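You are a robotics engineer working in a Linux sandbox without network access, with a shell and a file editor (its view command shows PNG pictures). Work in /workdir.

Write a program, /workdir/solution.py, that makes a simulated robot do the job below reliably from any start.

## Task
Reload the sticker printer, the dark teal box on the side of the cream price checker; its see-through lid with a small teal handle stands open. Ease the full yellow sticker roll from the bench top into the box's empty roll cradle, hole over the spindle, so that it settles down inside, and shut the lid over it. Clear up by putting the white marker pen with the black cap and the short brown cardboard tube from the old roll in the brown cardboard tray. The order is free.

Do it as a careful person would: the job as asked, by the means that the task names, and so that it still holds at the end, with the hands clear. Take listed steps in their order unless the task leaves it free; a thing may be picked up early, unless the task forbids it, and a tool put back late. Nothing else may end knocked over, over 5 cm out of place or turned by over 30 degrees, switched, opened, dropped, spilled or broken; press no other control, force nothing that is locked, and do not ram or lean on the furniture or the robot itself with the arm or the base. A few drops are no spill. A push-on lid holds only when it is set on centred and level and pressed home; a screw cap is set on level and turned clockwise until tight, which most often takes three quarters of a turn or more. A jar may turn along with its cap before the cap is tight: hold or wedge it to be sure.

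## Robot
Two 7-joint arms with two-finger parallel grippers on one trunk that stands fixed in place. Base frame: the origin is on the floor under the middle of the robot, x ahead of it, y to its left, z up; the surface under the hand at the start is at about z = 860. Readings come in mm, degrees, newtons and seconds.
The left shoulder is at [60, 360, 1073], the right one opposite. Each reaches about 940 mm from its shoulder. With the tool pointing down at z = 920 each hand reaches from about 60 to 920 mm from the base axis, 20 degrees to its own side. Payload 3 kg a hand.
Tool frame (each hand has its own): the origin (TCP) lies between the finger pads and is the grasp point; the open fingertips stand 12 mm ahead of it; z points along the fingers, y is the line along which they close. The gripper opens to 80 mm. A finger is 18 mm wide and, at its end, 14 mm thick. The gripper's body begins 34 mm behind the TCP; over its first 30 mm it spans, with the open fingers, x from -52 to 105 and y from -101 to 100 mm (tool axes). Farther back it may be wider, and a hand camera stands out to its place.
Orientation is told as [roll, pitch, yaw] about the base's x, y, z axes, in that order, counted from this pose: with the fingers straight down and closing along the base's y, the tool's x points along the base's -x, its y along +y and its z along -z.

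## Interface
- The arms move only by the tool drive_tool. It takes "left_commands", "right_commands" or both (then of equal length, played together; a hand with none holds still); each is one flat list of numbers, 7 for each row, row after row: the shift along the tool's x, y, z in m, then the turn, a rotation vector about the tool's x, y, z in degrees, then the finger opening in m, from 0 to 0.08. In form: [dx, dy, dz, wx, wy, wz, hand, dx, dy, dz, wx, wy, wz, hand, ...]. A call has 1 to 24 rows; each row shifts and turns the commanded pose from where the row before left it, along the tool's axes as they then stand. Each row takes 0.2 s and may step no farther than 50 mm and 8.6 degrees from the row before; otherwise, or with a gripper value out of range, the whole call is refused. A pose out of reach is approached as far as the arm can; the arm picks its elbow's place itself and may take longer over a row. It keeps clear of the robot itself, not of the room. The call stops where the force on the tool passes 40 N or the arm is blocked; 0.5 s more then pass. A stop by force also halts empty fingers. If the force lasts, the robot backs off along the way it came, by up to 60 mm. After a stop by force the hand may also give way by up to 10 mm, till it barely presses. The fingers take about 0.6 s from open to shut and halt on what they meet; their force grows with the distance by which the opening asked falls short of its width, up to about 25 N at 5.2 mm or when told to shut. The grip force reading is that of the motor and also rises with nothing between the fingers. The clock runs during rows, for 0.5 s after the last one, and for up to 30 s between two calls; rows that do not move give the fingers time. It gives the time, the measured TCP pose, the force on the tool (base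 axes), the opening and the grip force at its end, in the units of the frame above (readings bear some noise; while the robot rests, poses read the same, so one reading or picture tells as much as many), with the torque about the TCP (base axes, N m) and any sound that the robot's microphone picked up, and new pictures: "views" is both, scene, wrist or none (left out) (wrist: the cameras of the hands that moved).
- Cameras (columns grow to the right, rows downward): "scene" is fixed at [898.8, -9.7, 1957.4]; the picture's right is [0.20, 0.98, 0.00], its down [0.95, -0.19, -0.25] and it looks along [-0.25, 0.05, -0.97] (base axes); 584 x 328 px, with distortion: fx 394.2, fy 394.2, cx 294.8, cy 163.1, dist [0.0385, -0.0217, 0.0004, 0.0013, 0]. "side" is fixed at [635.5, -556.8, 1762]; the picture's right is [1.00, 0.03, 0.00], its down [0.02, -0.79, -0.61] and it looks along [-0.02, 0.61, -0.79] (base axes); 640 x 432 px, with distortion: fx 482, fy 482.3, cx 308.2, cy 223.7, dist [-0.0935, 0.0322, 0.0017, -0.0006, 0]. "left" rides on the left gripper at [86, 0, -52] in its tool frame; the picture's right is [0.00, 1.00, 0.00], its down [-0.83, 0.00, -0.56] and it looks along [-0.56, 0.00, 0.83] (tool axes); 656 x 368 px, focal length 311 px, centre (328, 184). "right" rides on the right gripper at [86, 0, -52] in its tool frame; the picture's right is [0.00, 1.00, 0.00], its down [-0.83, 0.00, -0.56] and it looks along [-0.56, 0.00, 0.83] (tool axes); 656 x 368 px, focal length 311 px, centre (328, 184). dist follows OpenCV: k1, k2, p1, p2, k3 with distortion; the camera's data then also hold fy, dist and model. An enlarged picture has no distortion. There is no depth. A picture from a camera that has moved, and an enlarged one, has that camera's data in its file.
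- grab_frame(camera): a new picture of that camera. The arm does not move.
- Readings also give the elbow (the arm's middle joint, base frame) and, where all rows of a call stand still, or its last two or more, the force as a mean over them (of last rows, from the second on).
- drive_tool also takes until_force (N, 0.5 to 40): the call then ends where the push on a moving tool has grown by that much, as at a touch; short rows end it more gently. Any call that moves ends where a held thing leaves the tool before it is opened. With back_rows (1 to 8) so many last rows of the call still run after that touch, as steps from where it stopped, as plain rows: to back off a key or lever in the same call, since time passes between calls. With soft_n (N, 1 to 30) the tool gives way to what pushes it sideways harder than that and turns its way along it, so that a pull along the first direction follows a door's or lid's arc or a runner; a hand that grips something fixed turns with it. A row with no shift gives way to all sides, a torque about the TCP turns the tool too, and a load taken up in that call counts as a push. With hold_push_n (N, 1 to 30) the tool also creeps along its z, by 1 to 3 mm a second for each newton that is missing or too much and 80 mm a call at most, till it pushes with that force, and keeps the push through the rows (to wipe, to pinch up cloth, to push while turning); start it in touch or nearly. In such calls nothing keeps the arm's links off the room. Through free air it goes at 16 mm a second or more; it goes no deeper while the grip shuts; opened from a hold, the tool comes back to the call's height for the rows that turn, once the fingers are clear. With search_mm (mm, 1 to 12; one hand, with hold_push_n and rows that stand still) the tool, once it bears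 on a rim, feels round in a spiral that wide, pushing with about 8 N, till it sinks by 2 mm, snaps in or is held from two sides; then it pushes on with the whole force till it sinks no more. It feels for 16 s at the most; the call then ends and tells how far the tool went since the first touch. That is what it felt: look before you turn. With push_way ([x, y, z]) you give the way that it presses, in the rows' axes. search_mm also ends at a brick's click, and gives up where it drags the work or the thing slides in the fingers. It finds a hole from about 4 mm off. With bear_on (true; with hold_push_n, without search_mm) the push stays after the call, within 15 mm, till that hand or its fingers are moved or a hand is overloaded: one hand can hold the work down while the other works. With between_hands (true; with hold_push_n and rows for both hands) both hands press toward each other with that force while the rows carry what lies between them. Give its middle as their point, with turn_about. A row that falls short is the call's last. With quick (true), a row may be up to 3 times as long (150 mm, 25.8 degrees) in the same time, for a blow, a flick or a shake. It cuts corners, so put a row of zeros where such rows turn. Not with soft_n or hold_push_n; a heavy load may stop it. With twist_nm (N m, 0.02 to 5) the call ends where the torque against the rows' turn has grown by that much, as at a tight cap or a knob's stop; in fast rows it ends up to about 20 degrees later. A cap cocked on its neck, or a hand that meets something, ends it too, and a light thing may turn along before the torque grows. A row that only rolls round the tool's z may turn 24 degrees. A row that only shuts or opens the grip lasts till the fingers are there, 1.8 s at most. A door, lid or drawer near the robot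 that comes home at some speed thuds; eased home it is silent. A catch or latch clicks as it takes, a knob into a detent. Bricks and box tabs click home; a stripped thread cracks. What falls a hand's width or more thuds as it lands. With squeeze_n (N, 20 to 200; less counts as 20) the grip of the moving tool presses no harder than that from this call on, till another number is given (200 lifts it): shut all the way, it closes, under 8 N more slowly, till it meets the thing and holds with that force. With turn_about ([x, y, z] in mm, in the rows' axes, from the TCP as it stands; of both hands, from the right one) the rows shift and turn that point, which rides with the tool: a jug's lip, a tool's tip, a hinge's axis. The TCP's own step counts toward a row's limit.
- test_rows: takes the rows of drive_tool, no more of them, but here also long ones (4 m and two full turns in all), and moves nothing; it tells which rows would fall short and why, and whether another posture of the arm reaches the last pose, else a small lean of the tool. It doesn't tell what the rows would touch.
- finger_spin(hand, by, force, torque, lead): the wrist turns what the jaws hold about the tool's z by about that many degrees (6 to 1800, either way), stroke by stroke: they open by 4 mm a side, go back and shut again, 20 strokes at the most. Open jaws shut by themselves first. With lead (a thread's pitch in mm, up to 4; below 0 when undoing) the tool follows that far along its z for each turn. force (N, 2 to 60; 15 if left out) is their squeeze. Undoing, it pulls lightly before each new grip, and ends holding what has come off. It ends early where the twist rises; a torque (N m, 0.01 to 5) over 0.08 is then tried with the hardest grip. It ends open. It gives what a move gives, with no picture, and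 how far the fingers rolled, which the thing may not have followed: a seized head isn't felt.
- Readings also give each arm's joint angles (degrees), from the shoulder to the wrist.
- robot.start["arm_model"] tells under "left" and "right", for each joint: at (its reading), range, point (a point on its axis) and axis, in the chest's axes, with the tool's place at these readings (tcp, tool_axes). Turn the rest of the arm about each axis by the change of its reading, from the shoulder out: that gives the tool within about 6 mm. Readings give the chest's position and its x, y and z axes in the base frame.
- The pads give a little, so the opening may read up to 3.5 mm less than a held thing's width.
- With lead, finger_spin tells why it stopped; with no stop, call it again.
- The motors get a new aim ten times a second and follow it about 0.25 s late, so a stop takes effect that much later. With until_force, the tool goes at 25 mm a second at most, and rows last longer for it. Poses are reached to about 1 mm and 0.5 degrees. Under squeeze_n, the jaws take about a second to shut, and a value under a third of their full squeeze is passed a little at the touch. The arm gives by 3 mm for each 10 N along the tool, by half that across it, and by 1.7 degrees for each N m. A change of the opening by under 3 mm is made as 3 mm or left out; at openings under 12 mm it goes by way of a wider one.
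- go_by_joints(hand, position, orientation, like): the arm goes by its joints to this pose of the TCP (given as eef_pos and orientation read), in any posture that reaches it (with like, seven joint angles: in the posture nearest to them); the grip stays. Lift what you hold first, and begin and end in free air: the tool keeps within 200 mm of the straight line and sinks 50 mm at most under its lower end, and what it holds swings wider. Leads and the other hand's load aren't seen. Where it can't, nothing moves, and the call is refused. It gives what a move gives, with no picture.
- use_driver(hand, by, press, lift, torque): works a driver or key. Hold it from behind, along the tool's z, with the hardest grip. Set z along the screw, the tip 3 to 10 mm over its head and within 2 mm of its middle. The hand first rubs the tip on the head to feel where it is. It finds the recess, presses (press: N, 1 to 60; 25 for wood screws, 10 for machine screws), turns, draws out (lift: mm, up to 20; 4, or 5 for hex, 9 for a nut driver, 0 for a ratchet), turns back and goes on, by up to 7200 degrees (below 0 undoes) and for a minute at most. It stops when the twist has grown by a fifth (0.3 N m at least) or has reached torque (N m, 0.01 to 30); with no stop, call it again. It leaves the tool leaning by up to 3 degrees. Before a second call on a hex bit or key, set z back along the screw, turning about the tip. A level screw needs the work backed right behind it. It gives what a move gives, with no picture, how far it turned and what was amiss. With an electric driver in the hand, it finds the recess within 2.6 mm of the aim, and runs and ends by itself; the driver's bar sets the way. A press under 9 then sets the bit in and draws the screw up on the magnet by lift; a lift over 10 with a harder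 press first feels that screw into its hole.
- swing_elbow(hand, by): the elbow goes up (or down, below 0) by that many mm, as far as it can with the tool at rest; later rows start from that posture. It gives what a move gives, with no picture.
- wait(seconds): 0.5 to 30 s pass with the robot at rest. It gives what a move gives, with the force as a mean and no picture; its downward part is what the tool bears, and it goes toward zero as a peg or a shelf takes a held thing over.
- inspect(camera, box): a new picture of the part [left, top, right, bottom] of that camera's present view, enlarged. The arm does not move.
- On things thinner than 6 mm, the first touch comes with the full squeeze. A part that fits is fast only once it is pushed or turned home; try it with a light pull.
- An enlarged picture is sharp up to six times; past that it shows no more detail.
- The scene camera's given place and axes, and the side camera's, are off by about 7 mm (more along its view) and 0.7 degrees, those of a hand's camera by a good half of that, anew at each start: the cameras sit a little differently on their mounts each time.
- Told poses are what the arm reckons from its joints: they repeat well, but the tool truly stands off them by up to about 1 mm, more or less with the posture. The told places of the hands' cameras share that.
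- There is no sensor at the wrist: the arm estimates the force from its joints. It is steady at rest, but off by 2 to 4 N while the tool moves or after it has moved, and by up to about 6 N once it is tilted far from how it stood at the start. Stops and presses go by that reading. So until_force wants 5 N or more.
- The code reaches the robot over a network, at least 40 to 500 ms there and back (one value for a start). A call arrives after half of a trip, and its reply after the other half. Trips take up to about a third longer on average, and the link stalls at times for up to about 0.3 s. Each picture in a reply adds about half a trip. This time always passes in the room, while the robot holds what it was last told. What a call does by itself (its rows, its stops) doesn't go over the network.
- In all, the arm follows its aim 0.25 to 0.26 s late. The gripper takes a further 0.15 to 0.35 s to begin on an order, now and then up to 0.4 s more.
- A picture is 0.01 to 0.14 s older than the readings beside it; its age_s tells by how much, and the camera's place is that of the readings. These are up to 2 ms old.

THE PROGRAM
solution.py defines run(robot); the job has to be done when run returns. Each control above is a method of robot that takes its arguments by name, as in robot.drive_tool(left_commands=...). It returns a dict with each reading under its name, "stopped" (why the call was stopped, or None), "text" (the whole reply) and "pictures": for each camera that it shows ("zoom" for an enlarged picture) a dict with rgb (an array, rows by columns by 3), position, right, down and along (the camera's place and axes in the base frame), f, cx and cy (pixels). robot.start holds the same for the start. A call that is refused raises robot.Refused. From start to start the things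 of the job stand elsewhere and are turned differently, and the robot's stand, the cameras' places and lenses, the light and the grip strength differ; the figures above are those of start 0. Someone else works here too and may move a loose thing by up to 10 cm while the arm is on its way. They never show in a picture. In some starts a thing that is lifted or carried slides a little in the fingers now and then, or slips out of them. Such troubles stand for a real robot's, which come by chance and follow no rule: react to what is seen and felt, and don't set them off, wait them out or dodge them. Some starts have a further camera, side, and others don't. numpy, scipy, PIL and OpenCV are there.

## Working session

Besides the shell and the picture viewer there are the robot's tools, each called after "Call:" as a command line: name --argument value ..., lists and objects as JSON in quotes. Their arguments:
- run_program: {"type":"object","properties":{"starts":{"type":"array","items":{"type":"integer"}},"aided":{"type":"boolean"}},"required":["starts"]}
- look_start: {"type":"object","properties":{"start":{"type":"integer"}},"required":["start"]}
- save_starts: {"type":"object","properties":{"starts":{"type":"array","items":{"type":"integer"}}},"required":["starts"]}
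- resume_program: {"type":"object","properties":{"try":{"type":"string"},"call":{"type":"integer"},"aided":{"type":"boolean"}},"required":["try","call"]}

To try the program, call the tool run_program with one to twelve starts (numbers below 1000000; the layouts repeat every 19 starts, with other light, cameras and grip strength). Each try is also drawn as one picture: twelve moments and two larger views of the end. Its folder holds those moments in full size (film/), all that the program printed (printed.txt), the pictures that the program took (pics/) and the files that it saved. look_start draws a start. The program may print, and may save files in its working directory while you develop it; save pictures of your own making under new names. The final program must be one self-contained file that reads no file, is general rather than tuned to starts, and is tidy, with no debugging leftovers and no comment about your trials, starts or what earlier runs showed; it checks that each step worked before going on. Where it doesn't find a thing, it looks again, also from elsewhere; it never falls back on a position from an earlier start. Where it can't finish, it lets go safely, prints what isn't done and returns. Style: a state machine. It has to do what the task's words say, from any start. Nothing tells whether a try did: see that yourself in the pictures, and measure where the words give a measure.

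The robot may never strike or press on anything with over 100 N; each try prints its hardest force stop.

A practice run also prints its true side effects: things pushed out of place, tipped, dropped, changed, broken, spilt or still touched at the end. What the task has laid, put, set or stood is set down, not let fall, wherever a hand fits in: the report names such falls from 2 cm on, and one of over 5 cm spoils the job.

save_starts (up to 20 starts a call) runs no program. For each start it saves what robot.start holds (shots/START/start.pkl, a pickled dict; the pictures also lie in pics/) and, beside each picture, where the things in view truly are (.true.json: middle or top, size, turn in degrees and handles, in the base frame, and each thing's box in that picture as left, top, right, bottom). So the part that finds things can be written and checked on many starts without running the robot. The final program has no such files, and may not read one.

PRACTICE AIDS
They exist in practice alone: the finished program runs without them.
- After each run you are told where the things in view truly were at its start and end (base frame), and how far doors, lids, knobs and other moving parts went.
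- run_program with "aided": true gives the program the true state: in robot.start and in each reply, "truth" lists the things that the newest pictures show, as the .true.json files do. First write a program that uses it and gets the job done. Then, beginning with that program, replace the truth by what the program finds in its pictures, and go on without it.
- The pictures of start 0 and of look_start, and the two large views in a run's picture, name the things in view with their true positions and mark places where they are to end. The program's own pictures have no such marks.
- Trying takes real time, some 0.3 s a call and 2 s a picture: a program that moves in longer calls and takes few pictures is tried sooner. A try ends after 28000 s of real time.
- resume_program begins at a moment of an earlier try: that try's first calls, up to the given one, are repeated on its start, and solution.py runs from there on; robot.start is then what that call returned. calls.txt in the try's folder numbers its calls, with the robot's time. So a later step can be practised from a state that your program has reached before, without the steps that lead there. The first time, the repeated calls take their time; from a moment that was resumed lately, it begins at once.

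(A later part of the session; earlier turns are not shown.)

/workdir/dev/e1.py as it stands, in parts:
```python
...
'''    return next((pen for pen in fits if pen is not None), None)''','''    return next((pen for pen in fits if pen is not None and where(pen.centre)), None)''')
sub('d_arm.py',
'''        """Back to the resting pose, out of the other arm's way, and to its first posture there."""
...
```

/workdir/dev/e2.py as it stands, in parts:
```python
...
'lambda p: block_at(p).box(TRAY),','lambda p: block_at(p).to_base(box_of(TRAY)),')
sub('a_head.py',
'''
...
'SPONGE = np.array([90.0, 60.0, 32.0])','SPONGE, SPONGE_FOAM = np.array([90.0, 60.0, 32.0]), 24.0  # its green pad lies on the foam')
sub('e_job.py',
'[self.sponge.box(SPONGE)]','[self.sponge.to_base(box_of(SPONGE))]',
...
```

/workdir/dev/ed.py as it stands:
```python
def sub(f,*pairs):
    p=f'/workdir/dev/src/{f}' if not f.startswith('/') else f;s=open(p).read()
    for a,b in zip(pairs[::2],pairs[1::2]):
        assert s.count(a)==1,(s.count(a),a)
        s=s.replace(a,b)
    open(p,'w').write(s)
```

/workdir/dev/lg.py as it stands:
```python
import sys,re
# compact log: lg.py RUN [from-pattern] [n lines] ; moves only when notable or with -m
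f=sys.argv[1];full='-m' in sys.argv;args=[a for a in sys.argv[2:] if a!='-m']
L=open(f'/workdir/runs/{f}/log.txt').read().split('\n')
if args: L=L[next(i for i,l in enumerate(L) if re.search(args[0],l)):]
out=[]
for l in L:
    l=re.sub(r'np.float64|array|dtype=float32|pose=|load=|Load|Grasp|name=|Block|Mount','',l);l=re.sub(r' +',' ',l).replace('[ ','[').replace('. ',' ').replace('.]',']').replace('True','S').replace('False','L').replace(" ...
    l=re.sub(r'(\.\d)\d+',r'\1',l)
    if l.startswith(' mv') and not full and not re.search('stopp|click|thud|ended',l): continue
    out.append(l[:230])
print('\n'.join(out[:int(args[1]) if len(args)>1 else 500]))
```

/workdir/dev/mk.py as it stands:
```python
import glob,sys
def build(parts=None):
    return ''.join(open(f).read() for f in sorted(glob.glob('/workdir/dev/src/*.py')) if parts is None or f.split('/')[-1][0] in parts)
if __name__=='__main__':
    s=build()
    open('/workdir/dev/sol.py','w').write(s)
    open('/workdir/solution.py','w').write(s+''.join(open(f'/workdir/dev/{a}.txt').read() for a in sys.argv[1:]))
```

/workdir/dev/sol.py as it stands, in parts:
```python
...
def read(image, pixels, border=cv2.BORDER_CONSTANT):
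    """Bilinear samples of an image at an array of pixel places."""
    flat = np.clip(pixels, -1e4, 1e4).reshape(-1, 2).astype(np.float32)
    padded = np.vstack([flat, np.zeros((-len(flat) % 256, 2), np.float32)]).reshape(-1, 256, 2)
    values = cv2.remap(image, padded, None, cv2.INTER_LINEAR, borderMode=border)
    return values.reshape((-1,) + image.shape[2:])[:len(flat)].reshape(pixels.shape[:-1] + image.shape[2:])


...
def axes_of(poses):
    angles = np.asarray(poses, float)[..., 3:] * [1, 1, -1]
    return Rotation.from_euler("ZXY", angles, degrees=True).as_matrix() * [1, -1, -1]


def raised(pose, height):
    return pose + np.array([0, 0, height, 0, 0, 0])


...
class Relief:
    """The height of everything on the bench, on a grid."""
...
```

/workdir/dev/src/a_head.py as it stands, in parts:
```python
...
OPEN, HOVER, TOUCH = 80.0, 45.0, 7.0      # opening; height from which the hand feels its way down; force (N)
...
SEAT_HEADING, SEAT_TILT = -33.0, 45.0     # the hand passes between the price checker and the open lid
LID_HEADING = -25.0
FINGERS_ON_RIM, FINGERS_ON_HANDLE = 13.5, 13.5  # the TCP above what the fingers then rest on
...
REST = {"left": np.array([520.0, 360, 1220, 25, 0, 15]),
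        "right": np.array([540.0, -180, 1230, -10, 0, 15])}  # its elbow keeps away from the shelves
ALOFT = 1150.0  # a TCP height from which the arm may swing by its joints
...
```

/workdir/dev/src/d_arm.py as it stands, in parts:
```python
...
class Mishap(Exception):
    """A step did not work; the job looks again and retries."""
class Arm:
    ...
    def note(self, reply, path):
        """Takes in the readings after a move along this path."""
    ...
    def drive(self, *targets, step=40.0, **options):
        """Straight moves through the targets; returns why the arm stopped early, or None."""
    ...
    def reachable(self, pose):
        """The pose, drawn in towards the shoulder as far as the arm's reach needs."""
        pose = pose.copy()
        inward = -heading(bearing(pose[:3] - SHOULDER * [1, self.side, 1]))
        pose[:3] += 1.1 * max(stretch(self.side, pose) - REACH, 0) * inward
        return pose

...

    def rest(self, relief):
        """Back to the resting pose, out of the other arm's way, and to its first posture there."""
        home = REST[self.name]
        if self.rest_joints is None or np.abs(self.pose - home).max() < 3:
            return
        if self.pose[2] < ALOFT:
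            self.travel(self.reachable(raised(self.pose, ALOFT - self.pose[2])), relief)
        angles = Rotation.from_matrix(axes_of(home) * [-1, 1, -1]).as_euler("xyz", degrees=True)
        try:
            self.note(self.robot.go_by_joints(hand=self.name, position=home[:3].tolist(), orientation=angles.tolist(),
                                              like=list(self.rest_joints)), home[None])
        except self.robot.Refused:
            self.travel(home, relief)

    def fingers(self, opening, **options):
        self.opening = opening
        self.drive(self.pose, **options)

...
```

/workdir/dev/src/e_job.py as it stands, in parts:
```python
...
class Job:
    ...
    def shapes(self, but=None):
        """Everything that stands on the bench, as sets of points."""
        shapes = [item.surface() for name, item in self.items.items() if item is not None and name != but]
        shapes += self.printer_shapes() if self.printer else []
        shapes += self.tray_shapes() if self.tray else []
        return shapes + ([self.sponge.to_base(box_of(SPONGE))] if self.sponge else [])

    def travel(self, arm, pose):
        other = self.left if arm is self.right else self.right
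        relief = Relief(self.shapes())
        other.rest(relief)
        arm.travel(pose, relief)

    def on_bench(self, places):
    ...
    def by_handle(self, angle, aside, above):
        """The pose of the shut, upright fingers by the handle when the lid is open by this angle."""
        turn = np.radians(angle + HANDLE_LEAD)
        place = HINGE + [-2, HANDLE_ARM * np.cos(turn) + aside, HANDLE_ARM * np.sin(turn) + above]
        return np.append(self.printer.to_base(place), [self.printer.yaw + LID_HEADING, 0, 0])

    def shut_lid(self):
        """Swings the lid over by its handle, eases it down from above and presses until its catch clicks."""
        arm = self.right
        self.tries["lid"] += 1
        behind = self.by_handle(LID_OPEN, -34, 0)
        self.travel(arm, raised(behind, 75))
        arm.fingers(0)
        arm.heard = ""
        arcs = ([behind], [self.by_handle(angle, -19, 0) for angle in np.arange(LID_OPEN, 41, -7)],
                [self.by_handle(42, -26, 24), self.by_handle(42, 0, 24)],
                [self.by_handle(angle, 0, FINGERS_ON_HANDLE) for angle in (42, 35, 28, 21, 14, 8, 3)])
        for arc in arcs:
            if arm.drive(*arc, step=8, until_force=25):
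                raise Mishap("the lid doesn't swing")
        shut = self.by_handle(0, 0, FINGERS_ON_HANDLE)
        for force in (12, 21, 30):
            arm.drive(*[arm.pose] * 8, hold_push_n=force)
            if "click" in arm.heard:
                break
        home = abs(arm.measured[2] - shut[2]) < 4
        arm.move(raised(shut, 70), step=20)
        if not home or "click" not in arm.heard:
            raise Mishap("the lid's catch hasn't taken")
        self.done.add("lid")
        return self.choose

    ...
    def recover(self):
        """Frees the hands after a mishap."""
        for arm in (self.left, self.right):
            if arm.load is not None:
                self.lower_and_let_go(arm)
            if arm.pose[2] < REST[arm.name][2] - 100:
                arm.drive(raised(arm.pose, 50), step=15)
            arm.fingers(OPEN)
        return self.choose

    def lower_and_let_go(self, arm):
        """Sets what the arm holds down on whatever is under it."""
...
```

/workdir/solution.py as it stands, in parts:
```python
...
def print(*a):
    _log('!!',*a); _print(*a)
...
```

Call:
run_program --starts '[1,2,3,9,10,12]'

```text
start 1: the program ran to its end; ended at 152 s after 88 calls; force stops 0; side effects: none; picture: runs/009_start1/film.png
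truly, at the start (base frame, mm): sticker roll middle [755.0, 167.0, 882.0], turned 139.0 degrees; sticker roll bay top [717.0, -224.0, 905.0], turned 180.0 degrees; sticker roll lid middle [717.0, -288.0, 1013.0], turned to 105.0 degrees (shut 0.0, open 105.0); marker pen middle [830.0, 292.0, 869.0], turned 8.0 degrees; cardboard delivery tray middle [950.0, 150.0, 887.0], turned 180.0 degrees; empty roll core middle [811.0, 95.0, 882.0], turned -51.0 degrees; print button middle [787.0, -217.0, 1011.0], slid to -0.0 (shut 0.0, open 3.0); battery pack middle [654.0, -220.0, 897.0], turned 180.0 degrees; sponge middle [660.0, 10.0, 876.0]; power button middle [843.0, -217.0, 1011.0], slid to -0.0 (shut 0.0, open 3.0); bottle cap middle [541.0, -606.0, 1272.0], turned -166.0 degrees; green tea bottle middle [541.0, -606.0, 1203.0], turned -166.0 degrees; green tea price tag middle [700.0, -542.0, 1105.0], turned 180.0 degrees; green tea price tag middle [310.0, -543.0, 1331.0], turned 180.0 degrees; bottle cap middle [605.0, -612.0, 1272.0], turned 165.0 degrees; green tea bottle middle [605.0, -612.0, 1203.0], turned 165.0 degrees
truly, at the end (base frame, mm): sticker roll middle [719.0, -226.0, 927.0], turned 70.0 degrees; sticker roll bay top [717.0, -224.0, 905.0], turned 180.0 degrees; sticker roll lid middle [717.0, -217.0, 959.0], turned to -0.0 degrees (shut 0.0, open 105.0); marker pen middle [952.0, 174.0, 873.0], turned 2.0 degrees; cardboard delivery tray middle [950.0, 150.0, 887.0], turned 180.0 degrees; empty roll core middle [879.0, 137.0, 886.0], turned -46.0 degrees; print button middle [787.0, -217.0, 1011.0], slid to -0.0 (shut 0.0, open 3.0); battery pack middle [654.0, -220.0, 897.0], turned 180.0 degrees; power button middle [843.0, -217.0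, 1011.0], slid to -0.0 (shut 0.0, open 3.0); green tea price tag middle [700.0, -542.0, 1105.0], turned 180.0 degrees; sponge middle [660.0, 10.0, 876.0]; green tea bottle middle [541.0, -606.0, 1203.0], turned -166.0 degrees; bottle cap middle [541.0, -606.0, 1272.0], turned -166.0 degrees; green tea price tag middle [330.0, -542.0, 1105.0], turned 180.0 degrees; green tea bottle middle [605.0, -612.0, 1203.0], turned 165.0 degrees; bottle cap middle [605.0, -612.0, 1272.0], turned 165.0 degrees
truly, parts that move: sticker roll lid turns from 0 (shut) to 105 (open) degrees: 105 at the start, -0 to 105 on the way, -0 at the end; print button slides from 0 (shut) to 3 (open) mm: -0 at the start, -0 to -0 on the way, -0 at the end; power button slides from 0 (shut) to 3 (open) mm: -0 at the start, -0 to -0 on the way, -0 at the end; kitchen scale tare button slides from 0 (shut) to 2 (open) mm: -0 at the start, -0 to -0 on the way, -0 at the end; spares drawer slides from 0 (shut) to 330 (open) mm: 0 at the start, 0 to 0 on the way, 0 at the end; stationery drawer slides from 0 (shut) to 330 (open) mm: 0 at the start, 0 to 0 on the way, 0 at the end
The job is done.

start 2: the program ran to its end; ended at 150 s after 96 calls; force stops 1, the hardest at 40 N; side effects: none; picture: runs/009_start2/film.png
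truly, at the start (base frame, mm): sticker roll middle [581.0, 139.0, 882.0], turned -155.0 degrees; sticker roll bay top [667.0, -224.0, 905.0], turned 180.0 degrees; sticker roll lid middle [667.0, -288.0, 1013.0], turned to 105.0 degrees (shut 0.0, open 105.0); marker pen middle [761.0, 293.0, 869.0], turned 89.0 degrees; cardboard delivery tray middle [900.0, 150.0, 887.0], turned 180.0 degrees; empty roll core middle [593.0, 222.0, 882.0], turned -19.0 degrees; print button middle [737.0, -217.0, 1011.0], slid to -0.0 (shut 0.0, open 3.0); power button middle [793.0, -217.0, 1011.0], slid to -0.0 (shut 0.0, open 3.0); battery pack middle [604.0, -220.0, 897.0], turned 180.0 degrees; green tea price tag middle [650.0, -542.0, 1105.0], turned 180.0 degrees; green tea bottle middle [491.0, -606.0, 1203.0], turned -166.0 degrees; green tea bottle middle [555.0, -612.0, 1203.0], turned 165.0 degrees; green tea bottle middle [619.0, -609.0, 1203.0], turned -172.0 degrees; green tea bottle middle [683.0, -606.0, 1203.0], turned 148.0 degrees; green tea bottle middle [521.0, -608.0, 1425.0], turned -171.0 degrees; green tea bottle middle [582.0, -609.0, 1425.0], turned -168.0 degrees
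truly, at the end (base frame, mm): sticker roll middle [668.0, -226.0, 927.0], turned 133.0 degrees; sticker roll bay top [667.0, -224.0, 905.0], turned 180.0 degrees; sticker roll lid middle [667.0, -217.0, 959.0], turned to -0.0 degrees (shut 0.0, open 105.0); marker pen middle [888.0, 174.0, 873.0], turned 0.0 degrees; cardboard delivery tray middle [900.0, 149.0, 887.0], turned 180.0 degrees; empty roll core middle [878.0, 126.0, 886.0], turned -18.0 degrees; print button middle [737.0, -217.0, 1011.0], slid to -0.0 (shut 0.0, open 3.0); power button middle [793.0, -217.0, 1011.0], slid to -0.0 (shut 0.0, open 3.0); battery pack middle [604.0, -220.0, 897.0], turned 180.0 degrees; green tea price tag middle [650.0, -542.0, 1105.0], turned 180.0 degrees; sponge middle [610.0, 10.0, 876.0]; green tea bottle middle [491.0, -606.0, 1203.0], turned -166.0 degrees; green tea bottle middle [555.0, -612.0, 1203.0], turned 165.0 degrees; green tea bottle middle [619.0, -609.0, 1203.0], turned -172.0 degrees
truly, parts that move: sticker roll lid turns from 0 (shut) to 105 (open) degrees: 105 at the start, -0 to 105 on the way, -0 at the end; print button slides from 0 (shut) to 3 (open) mm: -0 at the start, -0 to -0 on the way, -0 at the end; power button slides from 0 (shut) to 3 (open) mm: -0 at the start, -0 to -0 on the way, -0 at the end; kitchen scale tare button slides from 0 (shut) to 2 (open) mm: -0 at the start, -0 to -0 on the way, -0 at the end; spares drawer slides from 0 (shut) to 330 (open) mm: 0 at the start, 0 to 0 on the way, 0 at the end; stationery drawer slides from 0 (shut) to 330 (open) mm: 0 at the start, 0 to 0 on the way, 0 at the end
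approach: the roll is no longer where it was
The job is done.

start 3: the program ran to its end; ended at 172 s after 92 calls; force stops 0; side effects: tag on the floor; tag was pushed out of place; picture: runs/009_start3/film.png
truly, at the start (base frame, mm): sticker roll middle [738.0, 55.0, 882.0], turned 140.0 degrees; sticker roll bay top [667.0, -224.0, 905.0], turned 180.0 degrees; sticker roll lid middle [667.0, -288.0, 1013.0], turned to 105.0 degrees (shut 0.0, open 105.0); marker pen middle [954.0, 286.0, 869.0], turned -21.0 degrees; cardboard delivery tray middle [900.0, 150.0, 887.0], turned 180.0 degrees; empty roll core middle [663.0, 270.0, 882.0], turned 42.0 degrees; green tea price tag middle [650.0, -542.0, 1105.0], turned 180.0 degrees; bottle cap middle [619.0, -609.0, 1272.0], turned -172.0 degrees; bottle cap middle [491.0, -606.0, 1272.0], turned -166.0 degrees; green tea bottle middle [619.0, -609.0, 1203.0], turned -172.0 degrees; bottle cap middle [683.0, -606.0, 1272.0], turned 148.0 degrees; green tea bottle middle [555.0, -612.0, 1203.0], turned 165.0 degrees; green tea bottle middle [491.0, -606.0, 1203.0], turned -166.0 degrees; green tea bottle middle [683.0, -606.0, 1203.0], turned 148.0 degrees; green tea bottle middle [582.0, -609.0, 1425.0], turned -168.0 degrees; green tea bottle middle [521.0, -608.0, 1425.0], turned -171.0 degrees
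truly, at the end (base frame, mm): sticker roll middle [666.0, -226.0, 927.0], turned 77.0 degrees; sticker roll bay top [667.0, -224.0, 905.0], turned 180.0 degrees; sticker roll lid middle [667.0, -288.0, 1013.0], turned to 105.0 degrees (shut 0.0, open 105.0); marker pen middle [888.0, 168.0, 873.0], turned -4.0 degrees; cardboard delivery tray middle [900.0, 149.0, 887.0], turned 180.0 degrees; empty roll core middle [876.0, 124.0, 886.0], turned 21.0 degrees; print button middle [737.0, -217.0, 1011.0], slid to -0.0 (shut 0.0, open 3.0); power button middle [793.0, -217.0, 1011.0], slid to -0.0 (shut 0.0, open 3.0); battery pack middle [604.0, -220.0, 897.0], turned 180.0 degrees; green tea price tag middle [650.0, -542.0, 1105.0], turned 180.0 degrees; sponge middle [610.0, 10.0, 876.0]; green tea bottle middle [491.0, -606.0, 1203.0], turned -166.0 degrees; bottle cap middle [491.0, -606.0, 1272.0], turned -166.0 degrees; green tea bottle middle [555.0, -612.0, 1203.0], turned 165.0 degrees; green tea bottle middle [619.0, -609.0, 1203.0], turned -172.0 degrees; bottle cap middle [619.0, -609.0, 1272.0], turned -172.0 degrees
truly, parts that move: sticker roll lid turns from 0 (shut) to 105 (open) degrees: 105 at the start, 105 to 105 on the way, 105 at the end; print button slides from 0 (shut) to 3 (open) mm: -0 at the start, -0 to -0 on the way, -0 at the end; power button slides from 0 (shut) to 3 (open) mm: -0 at the start, -0 to -0 on the way, -0 at the end; kitchen scale tare button slides from 0 (shut) to 2 (open) mm: -0 at the start, -0 to -0 on the way, -0 at the end; spares drawer slides from 0 (shut) to 330 (open) mm: 0 at the start, 0 to 0 on the way, 0 at the end; stationery drawer slides from 0 (shut) to 330 (open) mm: 0 at the start, 0 to 0 on the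 way, 0 at the end
shut_lid: the right arm was stopped: stopped in row 7 (right hand): the arm was blocked; the commanded pose is now the measured one
shut_lid: the lid doesn't swing
shut_lid: the lid doesn't swing
Not done: the lid isn't shut

start 9: the program ran to its end; ended at 156 s after 92 calls; force stops 1, the hardest at 40 N; side effects: none; picture: runs/009_start9/film.png
truly, at the start (base frame, mm): sticker roll middle [719.0, -9.0, 882.0], turned -88.0 degrees; sticker roll bay top [668.0, -324.0, 905.0], turned -180.0 degrees; sticker roll lid middle [667.0, -388.0, 1013.0], turned to 105.0 degrees (shut 0.0, open 105.0); marker pen middle [786.0, 171.0, 869.0], turned 7.0 degrees; cardboard delivery tray middle [900.0, 50.0, 887.0], turned -180.0 degrees; empty roll core middle [747.0, 221.0, 882.0], turned 10.0 degrees; print button middle [737.0, -317.0, 1011.0], slid to -0.0 (shut 0.0, open 3.0); green tea price tag middle [650.0, -642.0, 1105.0], turned -180.0 degrees; power button middle [793.0, -317.0, 1011.0], slid to -0.0 (shut 0.0, open 3.0); battery pack middle [605.0, -320.0, 897.0], turned -180.0 degrees; bottle cap middle [491.0, -706.0, 1272.0], turned -166.0 degrees; bottle cap middle [555.0, -712.0, 1272.0], turned 165.0 degrees; green tea bottle middle [491.0, -706.0, 1203.0], turned -166.0 degrees; green tea bottle middle [555.0, -712.0, 1203.0], turned 165.0 degrees; bottle cap middle [619.0, -709.0, 1272.0], turned -172.0 degrees; green tea bottle middle [619.0, -709.0, 1203.0], turned -172.0 degrees
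truly, at the end (base frame, mm): sticker roll middle [667.0, -324.0, 927.0], turned -151.0 degrees; sticker roll bay top [668.0, -324.0, 905.0], turned -180.0 degrees; sticker roll lid middle [667.0, -317.0, 959.0], turned to -0.0 degrees (shut 0.0, open 105.0); marker pen middle [889.0, 75.0, 873.0], turned 1.0 degrees; cardboard delivery tray middle [900.0, 50.0, 887.0], turned -180.0 degrees; empty roll core middle [878.0, 27.0, 886.0], turned -11.0 degrees; print button middle [737.0, -317.0, 1011.0], slid to -0.0 (shut 0.0, open 3.0); power button middle [793.0, -317.0, 1011.0], slid to -0.0 (shut 0.0, open 3.0); battery pack middle [605.0, -320.0, 897.0], turned -180.0 degrees; sponge middle [610.0, -90.0, 876.0]
truly, parts that move: sticker roll lid turns from 0 (shut) to 105 (open) degrees: 105 at the start, -0 to 105 on the way, -0 at the end; print button slides from 0 (shut) to 3 (open) mm: -0 at the start, -0 to -0 on the way, -0 at the end; power button slides from 0 (shut) to 3 (open) mm: -0 at the start, -0 to -0 on the way, -0 at the end; spares drawer slides from 0 (shut) to 330 (open) mm: 0 at the start, 0 to 0 on the way, 0 at the end; kitchen scale tare button slides from 0 (shut) to 2 (open) mm: -0 at the start, -0 to -0 on the way, -0 at the end; stationery drawer slides from 0 (shut) to 330 (open) mm: 0 at the start, 0 to 0 on the way, 0 at the end
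The job is done.

start 10: the program ran to its end; ended at 187 s after 108 calls; force stops 0; side effects: none; picture: runs/009_start10/film.png
truly, at the start (base frame, mm): sticker roll middle [768.0, 16.0, 882.0], turned -151.0 degrees; sticker roll bay top [718.0, -274.0, 905.0], turned -180.0 degrees; sticker roll lid middle [717.0, -338.0, 1013.0], turned to 105.0 degrees (shut 0.0, open 105.0); marker pen middle [961.0, 272.0, 869.0], turned 160.0 degrees; cardboard delivery tray middle [950.0, 100.0, 887.0], turned -180.0 degrees; empty roll core middle [652.0, 218.0, 882.0], turned 54.0 degrees; print button middle [787.0, -267.0, 1011.0], slid to -0.0 (shut 0.0, open 3.0); battery pack middle [655.0, -270.0, 897.0], turned -180.0 degrees; power button middle [843.0, -267.0, 1011.0], slid to -0.0 (shut 0.0, open 3.0); green tea price tag middle [700.0, -592.0, 1105.0], turned -180.0 degrees; green tea bottle middle [541.0, -656.0, 1203.0], turned -166.0 degrees; bottle cap middle [541.0, -656.0, 1272.0], turned -166.0 degrees; green tea bottle middle [605.0, -662.0, 1203.0], turned 165.0 degrees; bottle cap middle [605.0, -662.0, 1272.0], turned 165.0 degrees; green tea bottle middle [669.0, -659.0, 1203.0], turned -172.0 degrees; bottle cap middle [669.0, -659.0, 1272.0], turned -172.0 degrees
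truly, at the end (base frame, mm): sticker roll middle [718.0, -274.0, 927.0], turned 156.0 degrees; sticker roll lid middle [717.0, -267.0, 959.0], turned to -0.0 degrees (shut 0.0, open 105.0); marker pen middle [940.0, 123.0, 873.0], turned -180.0 degrees; cardboard delivery tray middle [950.0, 100.0, 887.0], turned 180.0 degrees; empty roll core middle [879.0, 87.0, 886.0], turned 67.0 degrees; print button middle [787.0, -267.0, 1011.0], slid to -0.0 (shut 0.0, open 3.0); battery pack middle [655.0, -270.0, 897.0], turned -180.0 degrees; power button middle [843.0, -267.0, 1011.0], slid to -0.0 (shut 0.0, open 3.0); sponge middle [660.0, -40.0, 876.0]
truly, parts that move: sticker roll lid turns from 0 (shut) to 105 (open) degrees: 105 at the start, -0 to 105 on the way, -0 at the end; print button slides from 0 (shut) to 3 (open) mm: -0 at the start, -0 to -0 on the way, -0 at the end; power button slides from 0 (shut) to 3 (open) mm: -0 at the start, -0 to -0 on the way, -0 at the end; spares drawer slides from 0 (shut) to 330 (open) mm: 0 at the start, 0 to 0 on the way, 0 at the end; kitchen scale tare button slides from 0 (shut) to 2 (open) mm: -0 at the start, -0 to -0 on the way, -0 at the end; stationery drawer slides from 0 (shut) to 330 (open) mm: 0 at the start, 0 to 0 on the way, 0 at the end
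approach: the roll is no longer where it was
The job is done.

start 12: the program ran to its end; ended at 170 s after 110 calls; force stops 0; side effects: tag on the floor; tag was pushed out of place; picture: runs/009_start12/film.png
truly, at the start (base frame, mm): sticker roll middle [701.0, 48.0, 882.0], turned 98.0 degrees; sticker roll bay top [668.0, -224.0, 905.0], turned -180.0 degrees; sticker roll lid middle [667.0, -288.0, 1013.0], turned to 105.0 degrees (shut 0.0, open 105.0); marker pen middle [914.0, 302.0, 869.0], turned 62.0 degrees; cardboard delivery tray middle [900.0, 150.0, 887.0], turned -180.0 degrees; empty roll core middle [561.0, 201.0, 882.0], turned 30.0 degrees; print button middle [737.0, -217.0, 1011.0], slid to -0.0 (shut 0.0, open 3.0); battery pack middle [605.0, -220.0, 897.0], turned -180.0 degrees; green tea bottle middle [491.0, -606.0, 1203.0], turned -166.0 degrees; bottle cap middle [491.0, -606.0, 1272.0], turned -166.0 degrees; green tea price tag middle [650.0, -542.0, 1105.0], turned -180.0 degrees; sponge middle [610.0, 10.0, 876.0]; green tea bottle middle [555.0, -612.0, 1203.0], turned 165.0 degrees; bottle cap middle [555.0, -612.0, 1272.0], turned 165.0 degrees; power button middle [793.0, -217.0, 1011.0], slid to -0.0 (shut 0.0, open 3.0); green tea bottle middle [619.0, -609.0, 1203.0], turned -172.0 degrees
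truly, at the end (base frame, mm): sticker roll middle [666.0, -225.0, 927.0], turned 20.0 degrees; sticker roll bay top [668.0, -224.0, 905.0], turned -180.0 degrees; sticker roll lid middle [667.0, -217.0, 959.0], turned to -0.0 degrees (shut 0.0, open 105.0); marker pen middle [899.0, 168.0, 872.0], turned 0.0 degrees; cardboard delivery tray middle [899.0, 150.0, 887.0], turned -180.0 degrees; empty roll core middle [888.0, 126.0, 886.0], turned 15.0 degrees; print button middle [737.0, -217.0, 1011.0], slid to -0.0 (shut 0.0, open 3.0); power button middle [793.0, -217.0, 1011.0], slid to -0.0 (shut 0.0, open 3.0); battery pack middle [605.0, -220.0, 897.0], turned -180.0 degrees; green tea price tag middle [650.0, -542.0, 1105.0], turned -180.0 degrees; sponge middle [610.0, 10.0, 876.0]; green tea bottle middle [491.0, -606.0, 1203.0], turned -166.0 degrees; bottle cap middle [491.0, -606.0, 1272.0], turned -166.0 degrees; green tea bottle middle [555.0, -612.0, 1203.0], turned 165.0 degrees; bottle cap middle [555.0, -612.0, 1272.0], turned 165.0 degrees; green tea bottle middle [619.0, -609.0, 1203.0], turned -172.0 degrees
truly, parts that move: sticker roll lid turns from 0 (shut) to 105 (open) degrees: 105 at the start, -0 to 105 on the way, -0 at the end; print button slides from 0 (shut) to 3 (open) mm: -0 at the start, -0 to -0 on the way, -0 at the end; power button slides from 0 (shut) to 3 (open) mm: -0 at the start, -0 to -0 on the way, -0 at the end; kitchen scale tare button slides from 0 (shut) to 2 (open) mm: -0 at the start, -0 to -0 on the way, -0 at the end; spares drawer slides from 0 (shut) to 330 (open) mm: 0 at the start, 0 to 0 on the way, 0 at the end; stationery drawer slides from 0 (shut) to 330 (open) mm: 0 at the start, 0 to 0 on the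 way, 0 at the end
approach: the roll is no longer where it was
shut_lid: the lid doesn't swing
shut_lid: the lid doesn't swing
The job is done.
```

```bash
cd /workdir/dev; for s in 3 12; do echo == $s; python3 lg.py 009_start$s "STATE aim roll" -m | grep -E "mv r|STATE|!!" | sed -e 's/err \[[^]]*\]//; s/gap [0-9.]*//' | cut -c1-150 | head -48; done
```

```text
== 3
STATE aim roll
 mv r t 72.7 [698.7 37.3 1018.8 22 0 34 ]   F [-2.8, -0.2, -3.9] E -261 J [24, 27, 8, 102, -25, 20, -151] 
STATE plan roll
STATE approach roll
 mv r t 76.0 [737.7 54.9 950.5 30 0 45 ]   F [-1.8, 2.3, -4.7] E -240 J [26, 40, 3, 96, -32, -1, -150] 
STATE take roll
 mv r t 78.6 [737 54.3 946.5 30 0 45 ]   F [-0.5, 1.3, -2.3] E -240 J [26, 41, 2, 96, -32, -1, -150] 
 mv r t 81.1 [737 54.3 905.5 30 0 45 ]   F [-0.9, 0.5, -4.7] E -226 J [29, 45, -2, 94, -33, -5, -148] 
 mv r t 83.1 [737 54.3 905.5 30 0 45 ]   F [-0.8, 0.5, -4.4] E -226 J [29, 45, -2, 94, -33, -5, -148] 
 mv r t 84.6 [737 54.3 930.5 30 0 45 ]   F [-2.7, 1.3, -3.8] E -235 J [27, 42, 1, 95, -34, -3, -148] 
STATE seat_roll roll
 mv r t 87.2 [622.4 -84.5 1022 -33 0 45 ]   F [-1.6, 2.1, -3.4] E -160 J [101, 32, -74, 122, -20, 31, -96] 
 mv r t 88.7 [622.3 -194.5 1022 -33 0 45 ]   F [-2.0, 2.4, -0.5] E -191 J [105, 28, -87, 134, -27, 20, -98] 
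 mv r t 91.0 [666.4 -222.7 1022 -33 0 45 ]   F [-1.9, 0.4, -2.9] E -196 J [90, 28, -77, 128, -26, 18, -102] 
 mv r t 94.6 [666.4 -222.7 966.5 -33 0 45 ]   F [-1.8, 0.1, -2.0] E -172 J [83, 34, -70, 129, -26, 12, -98] stopped in row 12 (right hand): the force 
 mv r t 95.9 [666.3 -222.7 969.5 -33.1 0 45.1]   F [-1.9, 0.0, -1.9] E -172 J [83, 34, -70, 129, -26, 12, -98] 
 mv r t 97.6 [666.3 -222.7 1029.5 -33.1 0 45.1]   F [-2.5, 0.2, -2.5] E -204 J [90, 26, -78, 128, -29, 19, -101] 
STATE check_cradle roll
 mv r t 99.4 [641.4 -208.3 1072 -33 0 45 ]   F [-2.7, -0.2, -3.8] E -222 J [107, 22, -92, 129, -30, 26, -101] 
STATE choose roll
STATE shut_lid roll
 mv r t 101.4 [641.4 -208.3 1106.8 -33 0 45 ]   F [-2.8, 0.1, -2.2] E -238 J [115, 20, -99, 127, -30, 30, -104] 
 mv r t 104.1 [664.4 -351.7 1119 -25 0 0 ]   F [0.1, 0.3, -0.6] E -425 J [123, -17, -115, 100, -16, 73, -144] stopped in row 7 (right hand): the arm w
!! shut_lid: the right arm was stopped: stopped in row 7 (right hand): the arm was blocked; the commanded pose is now the measured one
STATE recover roll
 mv r t 106.9 [663.7 -352.8 1170 -24.9 -0.1 -0.1]   F [0.8, 1.2, -0.2] E -422 J [122, -17, -113, 94, -16, 80, -144] 
 mv r t 108.0 [663.7 -352.8 1170 -24.9 -0.1 -0.1]   F [0.6, 1.2, 0.0] E -422 J [122, -17, -113, 94, -16, 80, -144] 
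STATE choose roll
STATE shut_lid roll
 mv r t 109.3 [664.4 -351.7 1119 -25 0 0 ]   F [-1.9, 1.3, -0.2] E -428 J [122, -18, -114, 100, -17, 73, -143] 
 mv r t 111.4 [664.4 -351.7 1119 -25 0 0 ]   F [-1.9, 1.4, -0.2] E -428 J [122, -18, -114, 100, -17, 73, -143] 
 mv r t 114.8 [664.4 -351.7 1044 -25 0 0 ]   F [-1.0, 1.5, -1.3] E -422 J [127, -17, -120, 104, -16, 67, -143] stopped in row 6 (right hand): the arm 
!! shut_lid: the lid doesnt swing
STATE recover roll
 mv r t 117.7 [664.6 -349.5 1132.9 -24.9 -0.4 0.4]   F [0.0, -0.5, 0.3] E -416 J [125, -16, -117, 99, -15, 74, -144] 
 mv r t 119.6 [664.6 -349.5 1132.9 -24.9 -0.4 0.4]   F [0.2, -0.8, -0.2] E -416 J [125, -16, -117, 99, -15, 74, -144] 
STATE choose roll
STATE shut_lid roll
 mv r t 120.7 [664.4 -351.7 1119 -25 0 0 ]   F [1.0, 2.2, -0.8] E -417 J [126, -15, -119, 101, -14, 72, -145] 
 mv r t 122.8 [664.4 -351.7 1119 -25 0 0 ]   F [0.1, 1.6, -1.1] E -417 J [126, -16, -119, 100, -14, 72, -145] 
 mv r t 127.6 [664.4 -351.7 1044 -25 0 0 ]   F [0.3, 0.1, -1.3] E -421 J [130, -18, -124, 107, -17, 64, -143] stopped in row 10 (right hand): the arm 
!! shut_lid: the lid doesnt swing
STATE recover roll
 mv r t 130.3 [664.2 -349.8 1102.9 -24.7 -0.4 0.3]   F [0.6, 1.5, -0.6] E -415 J [128, -15, -121, 103, -14, 70, -145] 
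 mv r t 132.1 [664.2 -349.8 1102.9 -24.7 -0.4 0.3]   F [0.5, 1.5, -0.6] E -415 J [128, -15, -121, 103, -14, 70, -145] 
STATE choose roll
STATE aim pen
 mv r t 133.5 [664.2 -349.8 1150 -24.7 -0.4 0.3]   F [0.4, 2.1, -1.3] E -404 J [129, -13, -122, 97, -12, 76, -146] 
== 12
STATE aim roll
 mv r t 61.0 [664.2 30.4 1018.8 22.6 0 34 ]   F [-3.1, 1.4, -1.0] E -271 J [24, 22, 8, 109, -28, 18, -148] 
STATE plan roll
STATE approach roll
 mv r t 63.1 [701.4 47 950.5 30 0 45 ]   F [-1.6, 0.2, -3.4] E -235 J [31, 35, -4, 104, -39, -5, -141] 
 mv r t 64.1 [701.4 47 990.5 30 0 45 ]   F [-2.2, 1.9, -3.6] E -255 J [26, 31, 3, 104, -39, 0, -144] 
!! approach: the roll is no longer where it was
STATE recover roll
 mv r t 66.8 [701.4 47 1040.5 30 0 45 ]   F [-1.2, 0.5, -4.5] E -274 J [19, 27, 11, 104, -35, 6, -149] 
 mv r t 67.6 [701.4 47 1040.5 30 0 45 ]   F [-1.7, 0.3, -4.3] E -274 J [19, 27, 11, 104, -35, 5, -149] 
STATE choose roll
STATE aim roll
 mv r t 69.1 [663.9 98.9 1018.8 25.6 0 34 ]   F [-2.5, -0.2, -3.2] E -248 J [26, 28, 12, 100, -30, 22, -146] 
STATE plan roll
STATE approach roll
 mv r t 71.8 [701.4 116.8 950.5 40 0 45 ]   F [-1.9, 0.1, -2.9] E -240 J [22, 42, 13, 94, -37, 0, -156] 
STATE take roll
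 mv r t 73.3 [701.3 117.3 946.5 40 0 45 ]   F [-1.2, 1.4, -3.6] E -240 J [22, 43, 13, 93, -37, 0, -155] 
 mv r t 76.2 [701.3 117.3 905.5 40 0 45 ]   F [-2.1, -0.2, -2.9] E -227 J [25, 47, 8, 92, -38, -3, -153] 
 mv r t 78.0 [701.3 117.3 905.5 40 0 45 ]   F [-2.0, -0.5, -2.9] E -227 J [25, 47, 8, 92, -38, -3, -153] 
 mv r t 79.1 [701.3 117.3 930.5 40 0 45 ]   F [-2.8, 0.6, -3.9] E -236 J [23, 44, 11, 93, -38, -1, -154] 
STATE seat_roll roll
 mv r t 81.7 [620.4 -87.4 1022 -32.4 0 45 ]   F [-0.7, 0.3, -3.1] E -189 J [98, 26, -70, 122, -32, 33, -89] 
 mv r t 82.8 [621.5 -197.4 1022 -32.4 0 45 ]   F [-1.3, 0.0, -2.3] E -230 J [103, 20, -85, 133, -43, 24, -88] 
 mv r t 84.3 [667.2 -224.1 1022 -32.4 0 45 ]   F [-1.9, 0.6, -3.0] E -225 J [85, 22, -73, 127, -39, 20, -95] 
 mv r t 87.6 [667.2 -224.1 966.5 -32.4 0 45 ]   F [-1.5, 0.6, -2.0] E -189 J [80, 30, -68, 128, -36, 14, -92] stopped in row 12 (right hand): the forc
 mv r t 88.7 [667.2 -224.8 969.4 -32.4 -0.4 45 ]   F [-0.7, 1.1, -1.4] E -190 J [80, 30, -68, 128, -36, 13, -92] 
 mv r t 90.3 [667.2 -224.8 1029.4 -32.4 -0.4 45 ]   F [-1.1, 0.9, -4.8] E -229 J [86, 21, -74, 127, -39, 21, -95] 
STATE check_cradle roll
 mv r t 91.2 [642.5 -208.9 1072 -32.4 0 45 ]   F [-2.1, 0.0, -4.3] E -262 J [107, 14, -90, 128, -43, 30, -94] 
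STATE choose roll
STATE shut_lid roll
 mv r t 92.3 [642.5 -208.9 1106.8 -32.4 0 45 ]   F [-1.1, 0.6, -3.0] E -274 J [118, 13, -102, 126, -41, 34, -98] 
 mv r t 94.3 [667.1 -352 1119 -24.4 0 0 ]   F [-0.4, 0.7, 0.3] E -414 J [128, -15, -122, 100, -13, 72, -146] 
 mv r t 95.9 [667.1 -352 1119 -24.4 0 0 ]   F [-0.9, 0.0, 0.5] E -414 J [128, -15, -122, 100, -13, 72, -146] 
 mv r t 98.2 [667.1 -352 1044 -24.4 0 0 ]   F [-1.7, -0.9, -0.7] E -424 J [128, -17, -121, 104, -16, 68, -144] stopped in row 6 (right hand): the arm 
!! shut_lid: the lid doesnt swing
STATE recover roll
 mv r t 100.3 [666.4 -352.5 1131.8 -24.5 0.2 -0.1]   F [-0.8, 0.0, -2.1] E -417 J [126, -16, -118, 99, -14, 74, -145] 
 mv r t 101.6 [666.4 -352.5 1131.8 -24.5 0.2 -0.1]   F [-0.8, -0.3, -2.3] E -418 J [126, -16, -118, 99, -14, 74, -145] 
STATE choose roll
STATE shut_lid roll
 mv r t 102.4 [667.1 -352 1119 -24.4 0 0 ]   F [0.2, -1.3, -2.8] E -416 J [128, -16, -121, 100, -14, 73, -145] 
 mv r t 103.9 [667.1 -352 1119 -24.4 0 0 ]   F [0.4, -1.6, -3.2] E -416 J [128, -16, -121, 100, -14, 73, -145] 
 mv r t 108.5 [667.1 -352 1044 -24.4 0 0 ]   F [-1.0, -0.7, -0.2] E -424 J [131, -18, -125, 107, -18, 63, -143] stopped in row 10 (right hand): the ar
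!! shut_lid: the lid doesnt swing
STATE recover roll
 mv r t 110.7 [666.8 -348.8 1099 -24.3 -0.5 0.4]   F [-1.7, -0.8, -0.7] E -418 J [128, -16, -121, 102, -15, 70, -144] 
```

```bash
cd /workdir/dev; for s in 2 9; do echo == $s; python3 lg.py 009_start$s -m | grep -B2 -A2 -E "passed|40 N|over 40" | cut -c1-230; done; grep -h stopped ../runs/009_start2/log.txt | cut -c1-400
```

```text
== 2
 mv r t 139.8 [664.5 -218 1060.8 -25.3 0 0 ] err [-0.6 -0.1 -0.1 0.1 0.1 -0.1] gap 0.0 F [0.8, 0.5, -0.1] E -255 J [61, 21, -54, 103, 18, 66, -154] 
 mv r t 143.5 [664.7 -181.4 997.9 -25.3 0 0 ] err [0 0 -0.2 0.1 0.1 -0.1] gap 0.0 F [0.6, 0.8, -1.2] E -225 J [61, 27, -50, 104, 24, 60, -154] 
 mv r t 144.7 [664.7 -181.4 997.9 -25.3 0 0 ] err [-0.1 1.3 -4.6 -0 0.3 0 ] gap 0.0 F [0.9, 1.4, -0.8] E -225 J [61, 27, -50, 105, 24, 59, -154] stopped in row 3 (right hand): the force on the tool passed its limit at 40 N (the re
 mv r t 146.1 [664.7 -180.2 1063.1 -25.3 0 0 ] err [-0.1 -0.6 -0.6 0.1 0.3 -0 ] gap 0.0 F [1.5, 0.5, -0.3] E -246 J [61, 22, -51, 100, 19, 67, -150] 
STATE choose roll
== 9
 mv r t 144.2 [664.2 -317.8 1060.8 -24.9 0 0 ] err [-0.8 0.4 0.1 0.2 0.3 0.1] gap 0.0 F [-3.5, -1.7, -0.3] E -435 J [126, -21, -115, 106, -21, 66, -137] 
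 mv r t 148.0 [664.1 -281.3 997.9 -24.9 0 0 ] err [-0 -0.1 -0 0.2 0.4 0.1] gap 0.0 F [-1.1, 2.1, 0.4] E -442 J [133, -27, -120, 110, -27, 59, -130] 
 mv r t 149.3 [664.1 -281.3 997.9 -24.9 0 0 ] err [-0.6 1 -4.9 0.1 0.3 0.1] gap 0.0 F [-2.0, 0.5, 2.4] E -443 J [133, -27, -120, 110, -28, 59, -130] stopped in row 3 (right hand): the force on the tool passed its limit at 40 N (th
 mv r t 150.9 [664.1 -280.1 1063.1 -24.9 0 0 ] err [-0.2 0.4 -0.1 0.1 0.1 -0.1] gap 0.0 F [-2.1, 2.4, 1.0] E -430 J [130, -23, -115, 105, -22, 67, -133] 
STATE choose roll
    mv r t 118.5 [ 667.3 -223.5  966.5  -33.3    0.    45. ] err [ 0.9 -0.5  3.5 -0.1 -0.1  0.1] gap 49.6 F [0.9, -0.1, 1.6] E -244 J [65, 20, -52, 125, -57, 22, -77] stopped in row 12 (right hand): the force on the tool changed by as much as was asked; the commanded pose now lies on the row's line, as far along as the tool got 
    mv r t 144.7 [ 664.7 -181.4  997.9  -25.3    0.     0. ] err [-0.1  1.3 -4.6 -0.   0.3  0. ] gap 0.0 F [0.9, 1.4, -0.8] E -225 J [61, 27, -50, 105, 24, 59, -154] stopped in row 3 (right hand): the force on the tool passed its limit at 40 N (the readings are from after the stop); the commanded pose is now the measured one click
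```

```bash
cd /workdir/dev; cat > e4.py <<'E'
from ed import sub
sub('a_head.py','LID_HEADING = -25.0','LID_HEADING, LID_POSTURE = -180.0, [30, 15, -30, 100, 8, 72, 0]  # the elbow stays on the bench\'s side')
sub('d_arm.py',
'''    def rest(self, relief):
        """Back to the resting pose, out of the other arm's way, and to its first posture there."""
        home = REST[self.name]
        if self.rest_joints is None or np.abs(self.pose - home).max() < 3:
            return
        if self.pose[2] < ALOFT:
            self.travel(self.reachable(raised(self.pose, ALOFT - self.pose[2])), relief)
        angles = Rotation.from_matrix(axes_of(home) * [-1, 1, -1]).as_euler("xyz", degrees=True)
        try:
            self.note(self.robot.go_by_joints(hand=self.name, position=home[:3].tolist(), orientation=angles.tolist(),
                                              like=list(self.rest_joints)), home[None])
        except self.robot.Refused:
            self.travel(home, relief)
''','''    def swing(self, target, posture, relief):
        """Rises, then goes by the joints to a high pose, so that the elbow ends in a known place."""
        if self.pose[2] < ALOFT - 3:
            self.travel(self.reachable(raised(self.pose, ALOFT - self.pose[2])), relief)
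        angles = Rotation.from_matrix(axes_of(target) * [-1, 1, -1]).as_euler("xyz", degrees=True)
        try:
            reply = self.robot.go_by_joints(hand=self.name, position=target[:3].tolist(),
                                            orientation=angles.tolist(), like=list(posture))
        except self.robot.Refused:
            self.travel(target, relief)
            return
        self.note(reply, np.linspace(self.pose, target, 12))
        if reply["stopped"]:
            raise Mishap(f"the {self.name} arm was stopped: {reply['stopped']}")

    def rest(self, relief):
        """Back to the resting pose, out of the other arm's way."""
        if self.rest_joints is not None and np.abs(self.pose - REST[self.name]).max() > 3:
            self.swing(REST[self.name], self.rest_joints, relief)
''')
sub('e_job.py',
'''        self.travel(arm, raised(behind, 75))
''','''        relief = Relief(self.shapes())
        self.left.rest(relief)
        arm.swing(raised(behind, ALOFT - behind[2]), LID_POSTURE, relief)
''',
'self.by_handle(angle, -19, 0)','self.by_handle(angle, -17.5, 0)',
'''        for force in (12, 21, 30):
            arm.drive(*[arm.pose] * 8, hold_push_n=force)
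            if "click" in arm.heard:
                break
''','''        for _ in range(6):  # the arm gives, so each step presses about 8 N harder
            if "click" in arm.heard or arm.drive(raised(arm.pose, -2.5), step=1):
                break
''',
'''                arm.drive(raised(arm.pose, 50), step=15)
            arm.fingers(OPEN)
''','''                arm.drive(raised(arm.pose, 50), step=15)
            if arm.opening != OPEN:
                arm.fingers(OPEN)
        self.right.rest(Relief(self.shapes()))
''')
E
python3 e4.py; python3 mk.py dbg; python3 - <<'E'
import re,glob
for d in sorted(glob.glob('/workdir/runs/009*')):
    L=open(d+'/log.txt').read().split('\n')
    print(d[-7:])
    for l in L:
        if l.startswith('  plan'): print('  ',re.sub(r'np.float64|array|Grasp|pose=|load=Load|name=|\s+(?= )','',l)[:175])
E
```

```text
_start1
    plan left tray (([801.3, 288.9, 878.2, 18.2, -4. , 40. ]), opening=(42.0), ('pen', centre=([17.1, -0. , 26.3]), axis=([0.8, 0. , 0.6])), cost=(9.831194574847126))
    plan left tray (([810.8, 94.4, 897. , -10. , 0. , 25. ]), opening=(50.0), ('tube', centre=([-6.3, 0. , 13.6]), axis=([ 0.4, 0. , -0.9])), cost=(0.28440209044138254))
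    plan right cradle (([754.9, 167.6, 905.5, 40. , 0. , 45. ]), opening=(74.0), ('roll', centre=([-16.6, -0. , 16.6]), axis=([ 0.7, 0. , -0.7])), cost=(1.683798606556846))
start10
    plan left tray (([910.2, 289.9, 875.8, -19.3, 0. , 40. ]), opening=(40.0), ('pen', centre=([35.4, -0. , 38.7]), axis=([-0.8, 0. , -0.6])), cost=(12.453312044110675))
    plan left tray (([651.7, 218.6, 897. , -10. , 0. , 30. ]), opening=(50.0), ('tube', centre=([-7.5, 0. , 13. ]), axis=([ 0.5, 0. , -0.9])), cost=(0.5030996403377929))
    plan right cradle (([768. , 17.2, 905.5, 30. , 0. , 45. ]), opening=(74.0), ('roll', centre=([-16.6, 0. , 16.6]), axis=([ 0.7, -0. , -0.7])), cost=(1.6585249591445872))
    plan right cradle (([796.1, -50.4, 905.5, 20. , 0. , 45. ]), opening=(74.0), ('roll', centre=([-16.6, -0. , 16.6]), axis=([ 0.7, 0. , -0.7])), cost=(1.6843375928645714))
start12
    plan left tray (([561.6, 199.5, 897. , -20. , 0. , 30. ]), opening=(50.0), ('tube', centre=([-7.5, 0. , 13. ]), axis=([ 0.5, 0. , -0.9])), cost=(0.467876278912518))
    plan right cradle (([701.4, 47. , 905.5, 30. , 0. , 45. ]), opening=(74.0), ('roll', centre=([-16.6, 0. , 16.6]), axis=([ 0.7, -0. , -0.7])), cost=(1.6717941983251339))
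    plan right cradle (([701.4, 116.8, 905.5, 40. , 0. , 45. ]), opening=(74.0), ('roll', centre=([-16.6, -0. , 16.6]), axis=([ 0.7, 0. , -0.7])), cost=(1.7012675113236775))
    plan left tray (([933.7, 339.7, 880.3, 42.5, -8. , 30. ]), opening=(42.0), ('pen', centre=([-42. , -0. , -11.3]), axis=([ 0.9, -0. , 0.5])), cost=(32.66360788056878))
_start2
    plan left tray (([760.9, 278.7, 877.6, 88.6, -4. , 25. ]), opening=(38.0), ('pen', centre=([10. , -0. , 14.1]), axis=([0.9, 0. , 0.4])), cost=(6.4759773974584895))
    plan left tray (([593.3, 222. , 897. , -30. , 0. , 25. ]), opening=(50.0), ('tube', centre=([-6.3, 0. , 13.6]), axis=([ 0.4, 0. , -0.9])), cost=(0.4646294749999711))
    plan right cradle (([580.4, 139.4, 905.5, 40. , 0. , 45. ]), opening=(74.0), ('roll', centre=([-16.6, -0. , 16.6]), axis=([ 0.7, 0. , -0.7])), cost=(1.71474704865377))
    plan right cradle (([635.8, 146.7, 905.5, 40. , 0. , 45. ]), opening=(74.0), ('roll', centre=([-16.6, -0. , 16.6]), axis=([ 0.7, 0. , -0.7])), cost=(1.6403952750189825))
_start3
    plan left tray (([661.1, 268.9, 897. , -10. , 0. , 25. ]), opening=(50.0), ('tube', centre=([-6.3, 0. , 13.6]), axis=([ 0.4, 0. , -0.9])), cost=(0.04146486184777135))
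    plan right cradle (([737.7, 54.9, 905.5, 30. , 0. , 45. ]), opening=(74.0), ('roll', centre=([-16.6, 0. , 16.6]), axis=([ 0.7, -0. , -0.7])), cost=(1.644270241819816))
    plan left tray (([906.5, 304.6, 881.7, -11.1, -12. , 25. ]), opening=(36.0), ('pen', centre=([41.9, -0. , 33.2]), axis=([0.9, 0. , 0.4])), cost=(38.23852893796849))
_start9
    plan left tray (([734.2, 168.1, 875.3, 16.4, 0. , 25. ]), opening=(38.0), ('pen', centre=([44.5, 0. , 27.7]), axis=([ 0.9, -0. , 0.4])), cost=(18.38522205753655))
    plan left tray (([746.2, 222.3, 897. , -10. , 0. , 30. ]), opening=(50.0), ('tube', centre=([-7.5, 0. , 13. ]), axis=([ 0.5, 0. , -0.9])), cost=(0.44042359047609014))
    plan right cradle (([718.4, -9.4, 905.5, 30. , 0. , 45. ]), opening=(74.0), ('roll', centre=([-16.6, 0. , 16.6]), axis=([ 0.7, -0. , -0.7])), cost=(1.6588282192976516))
```

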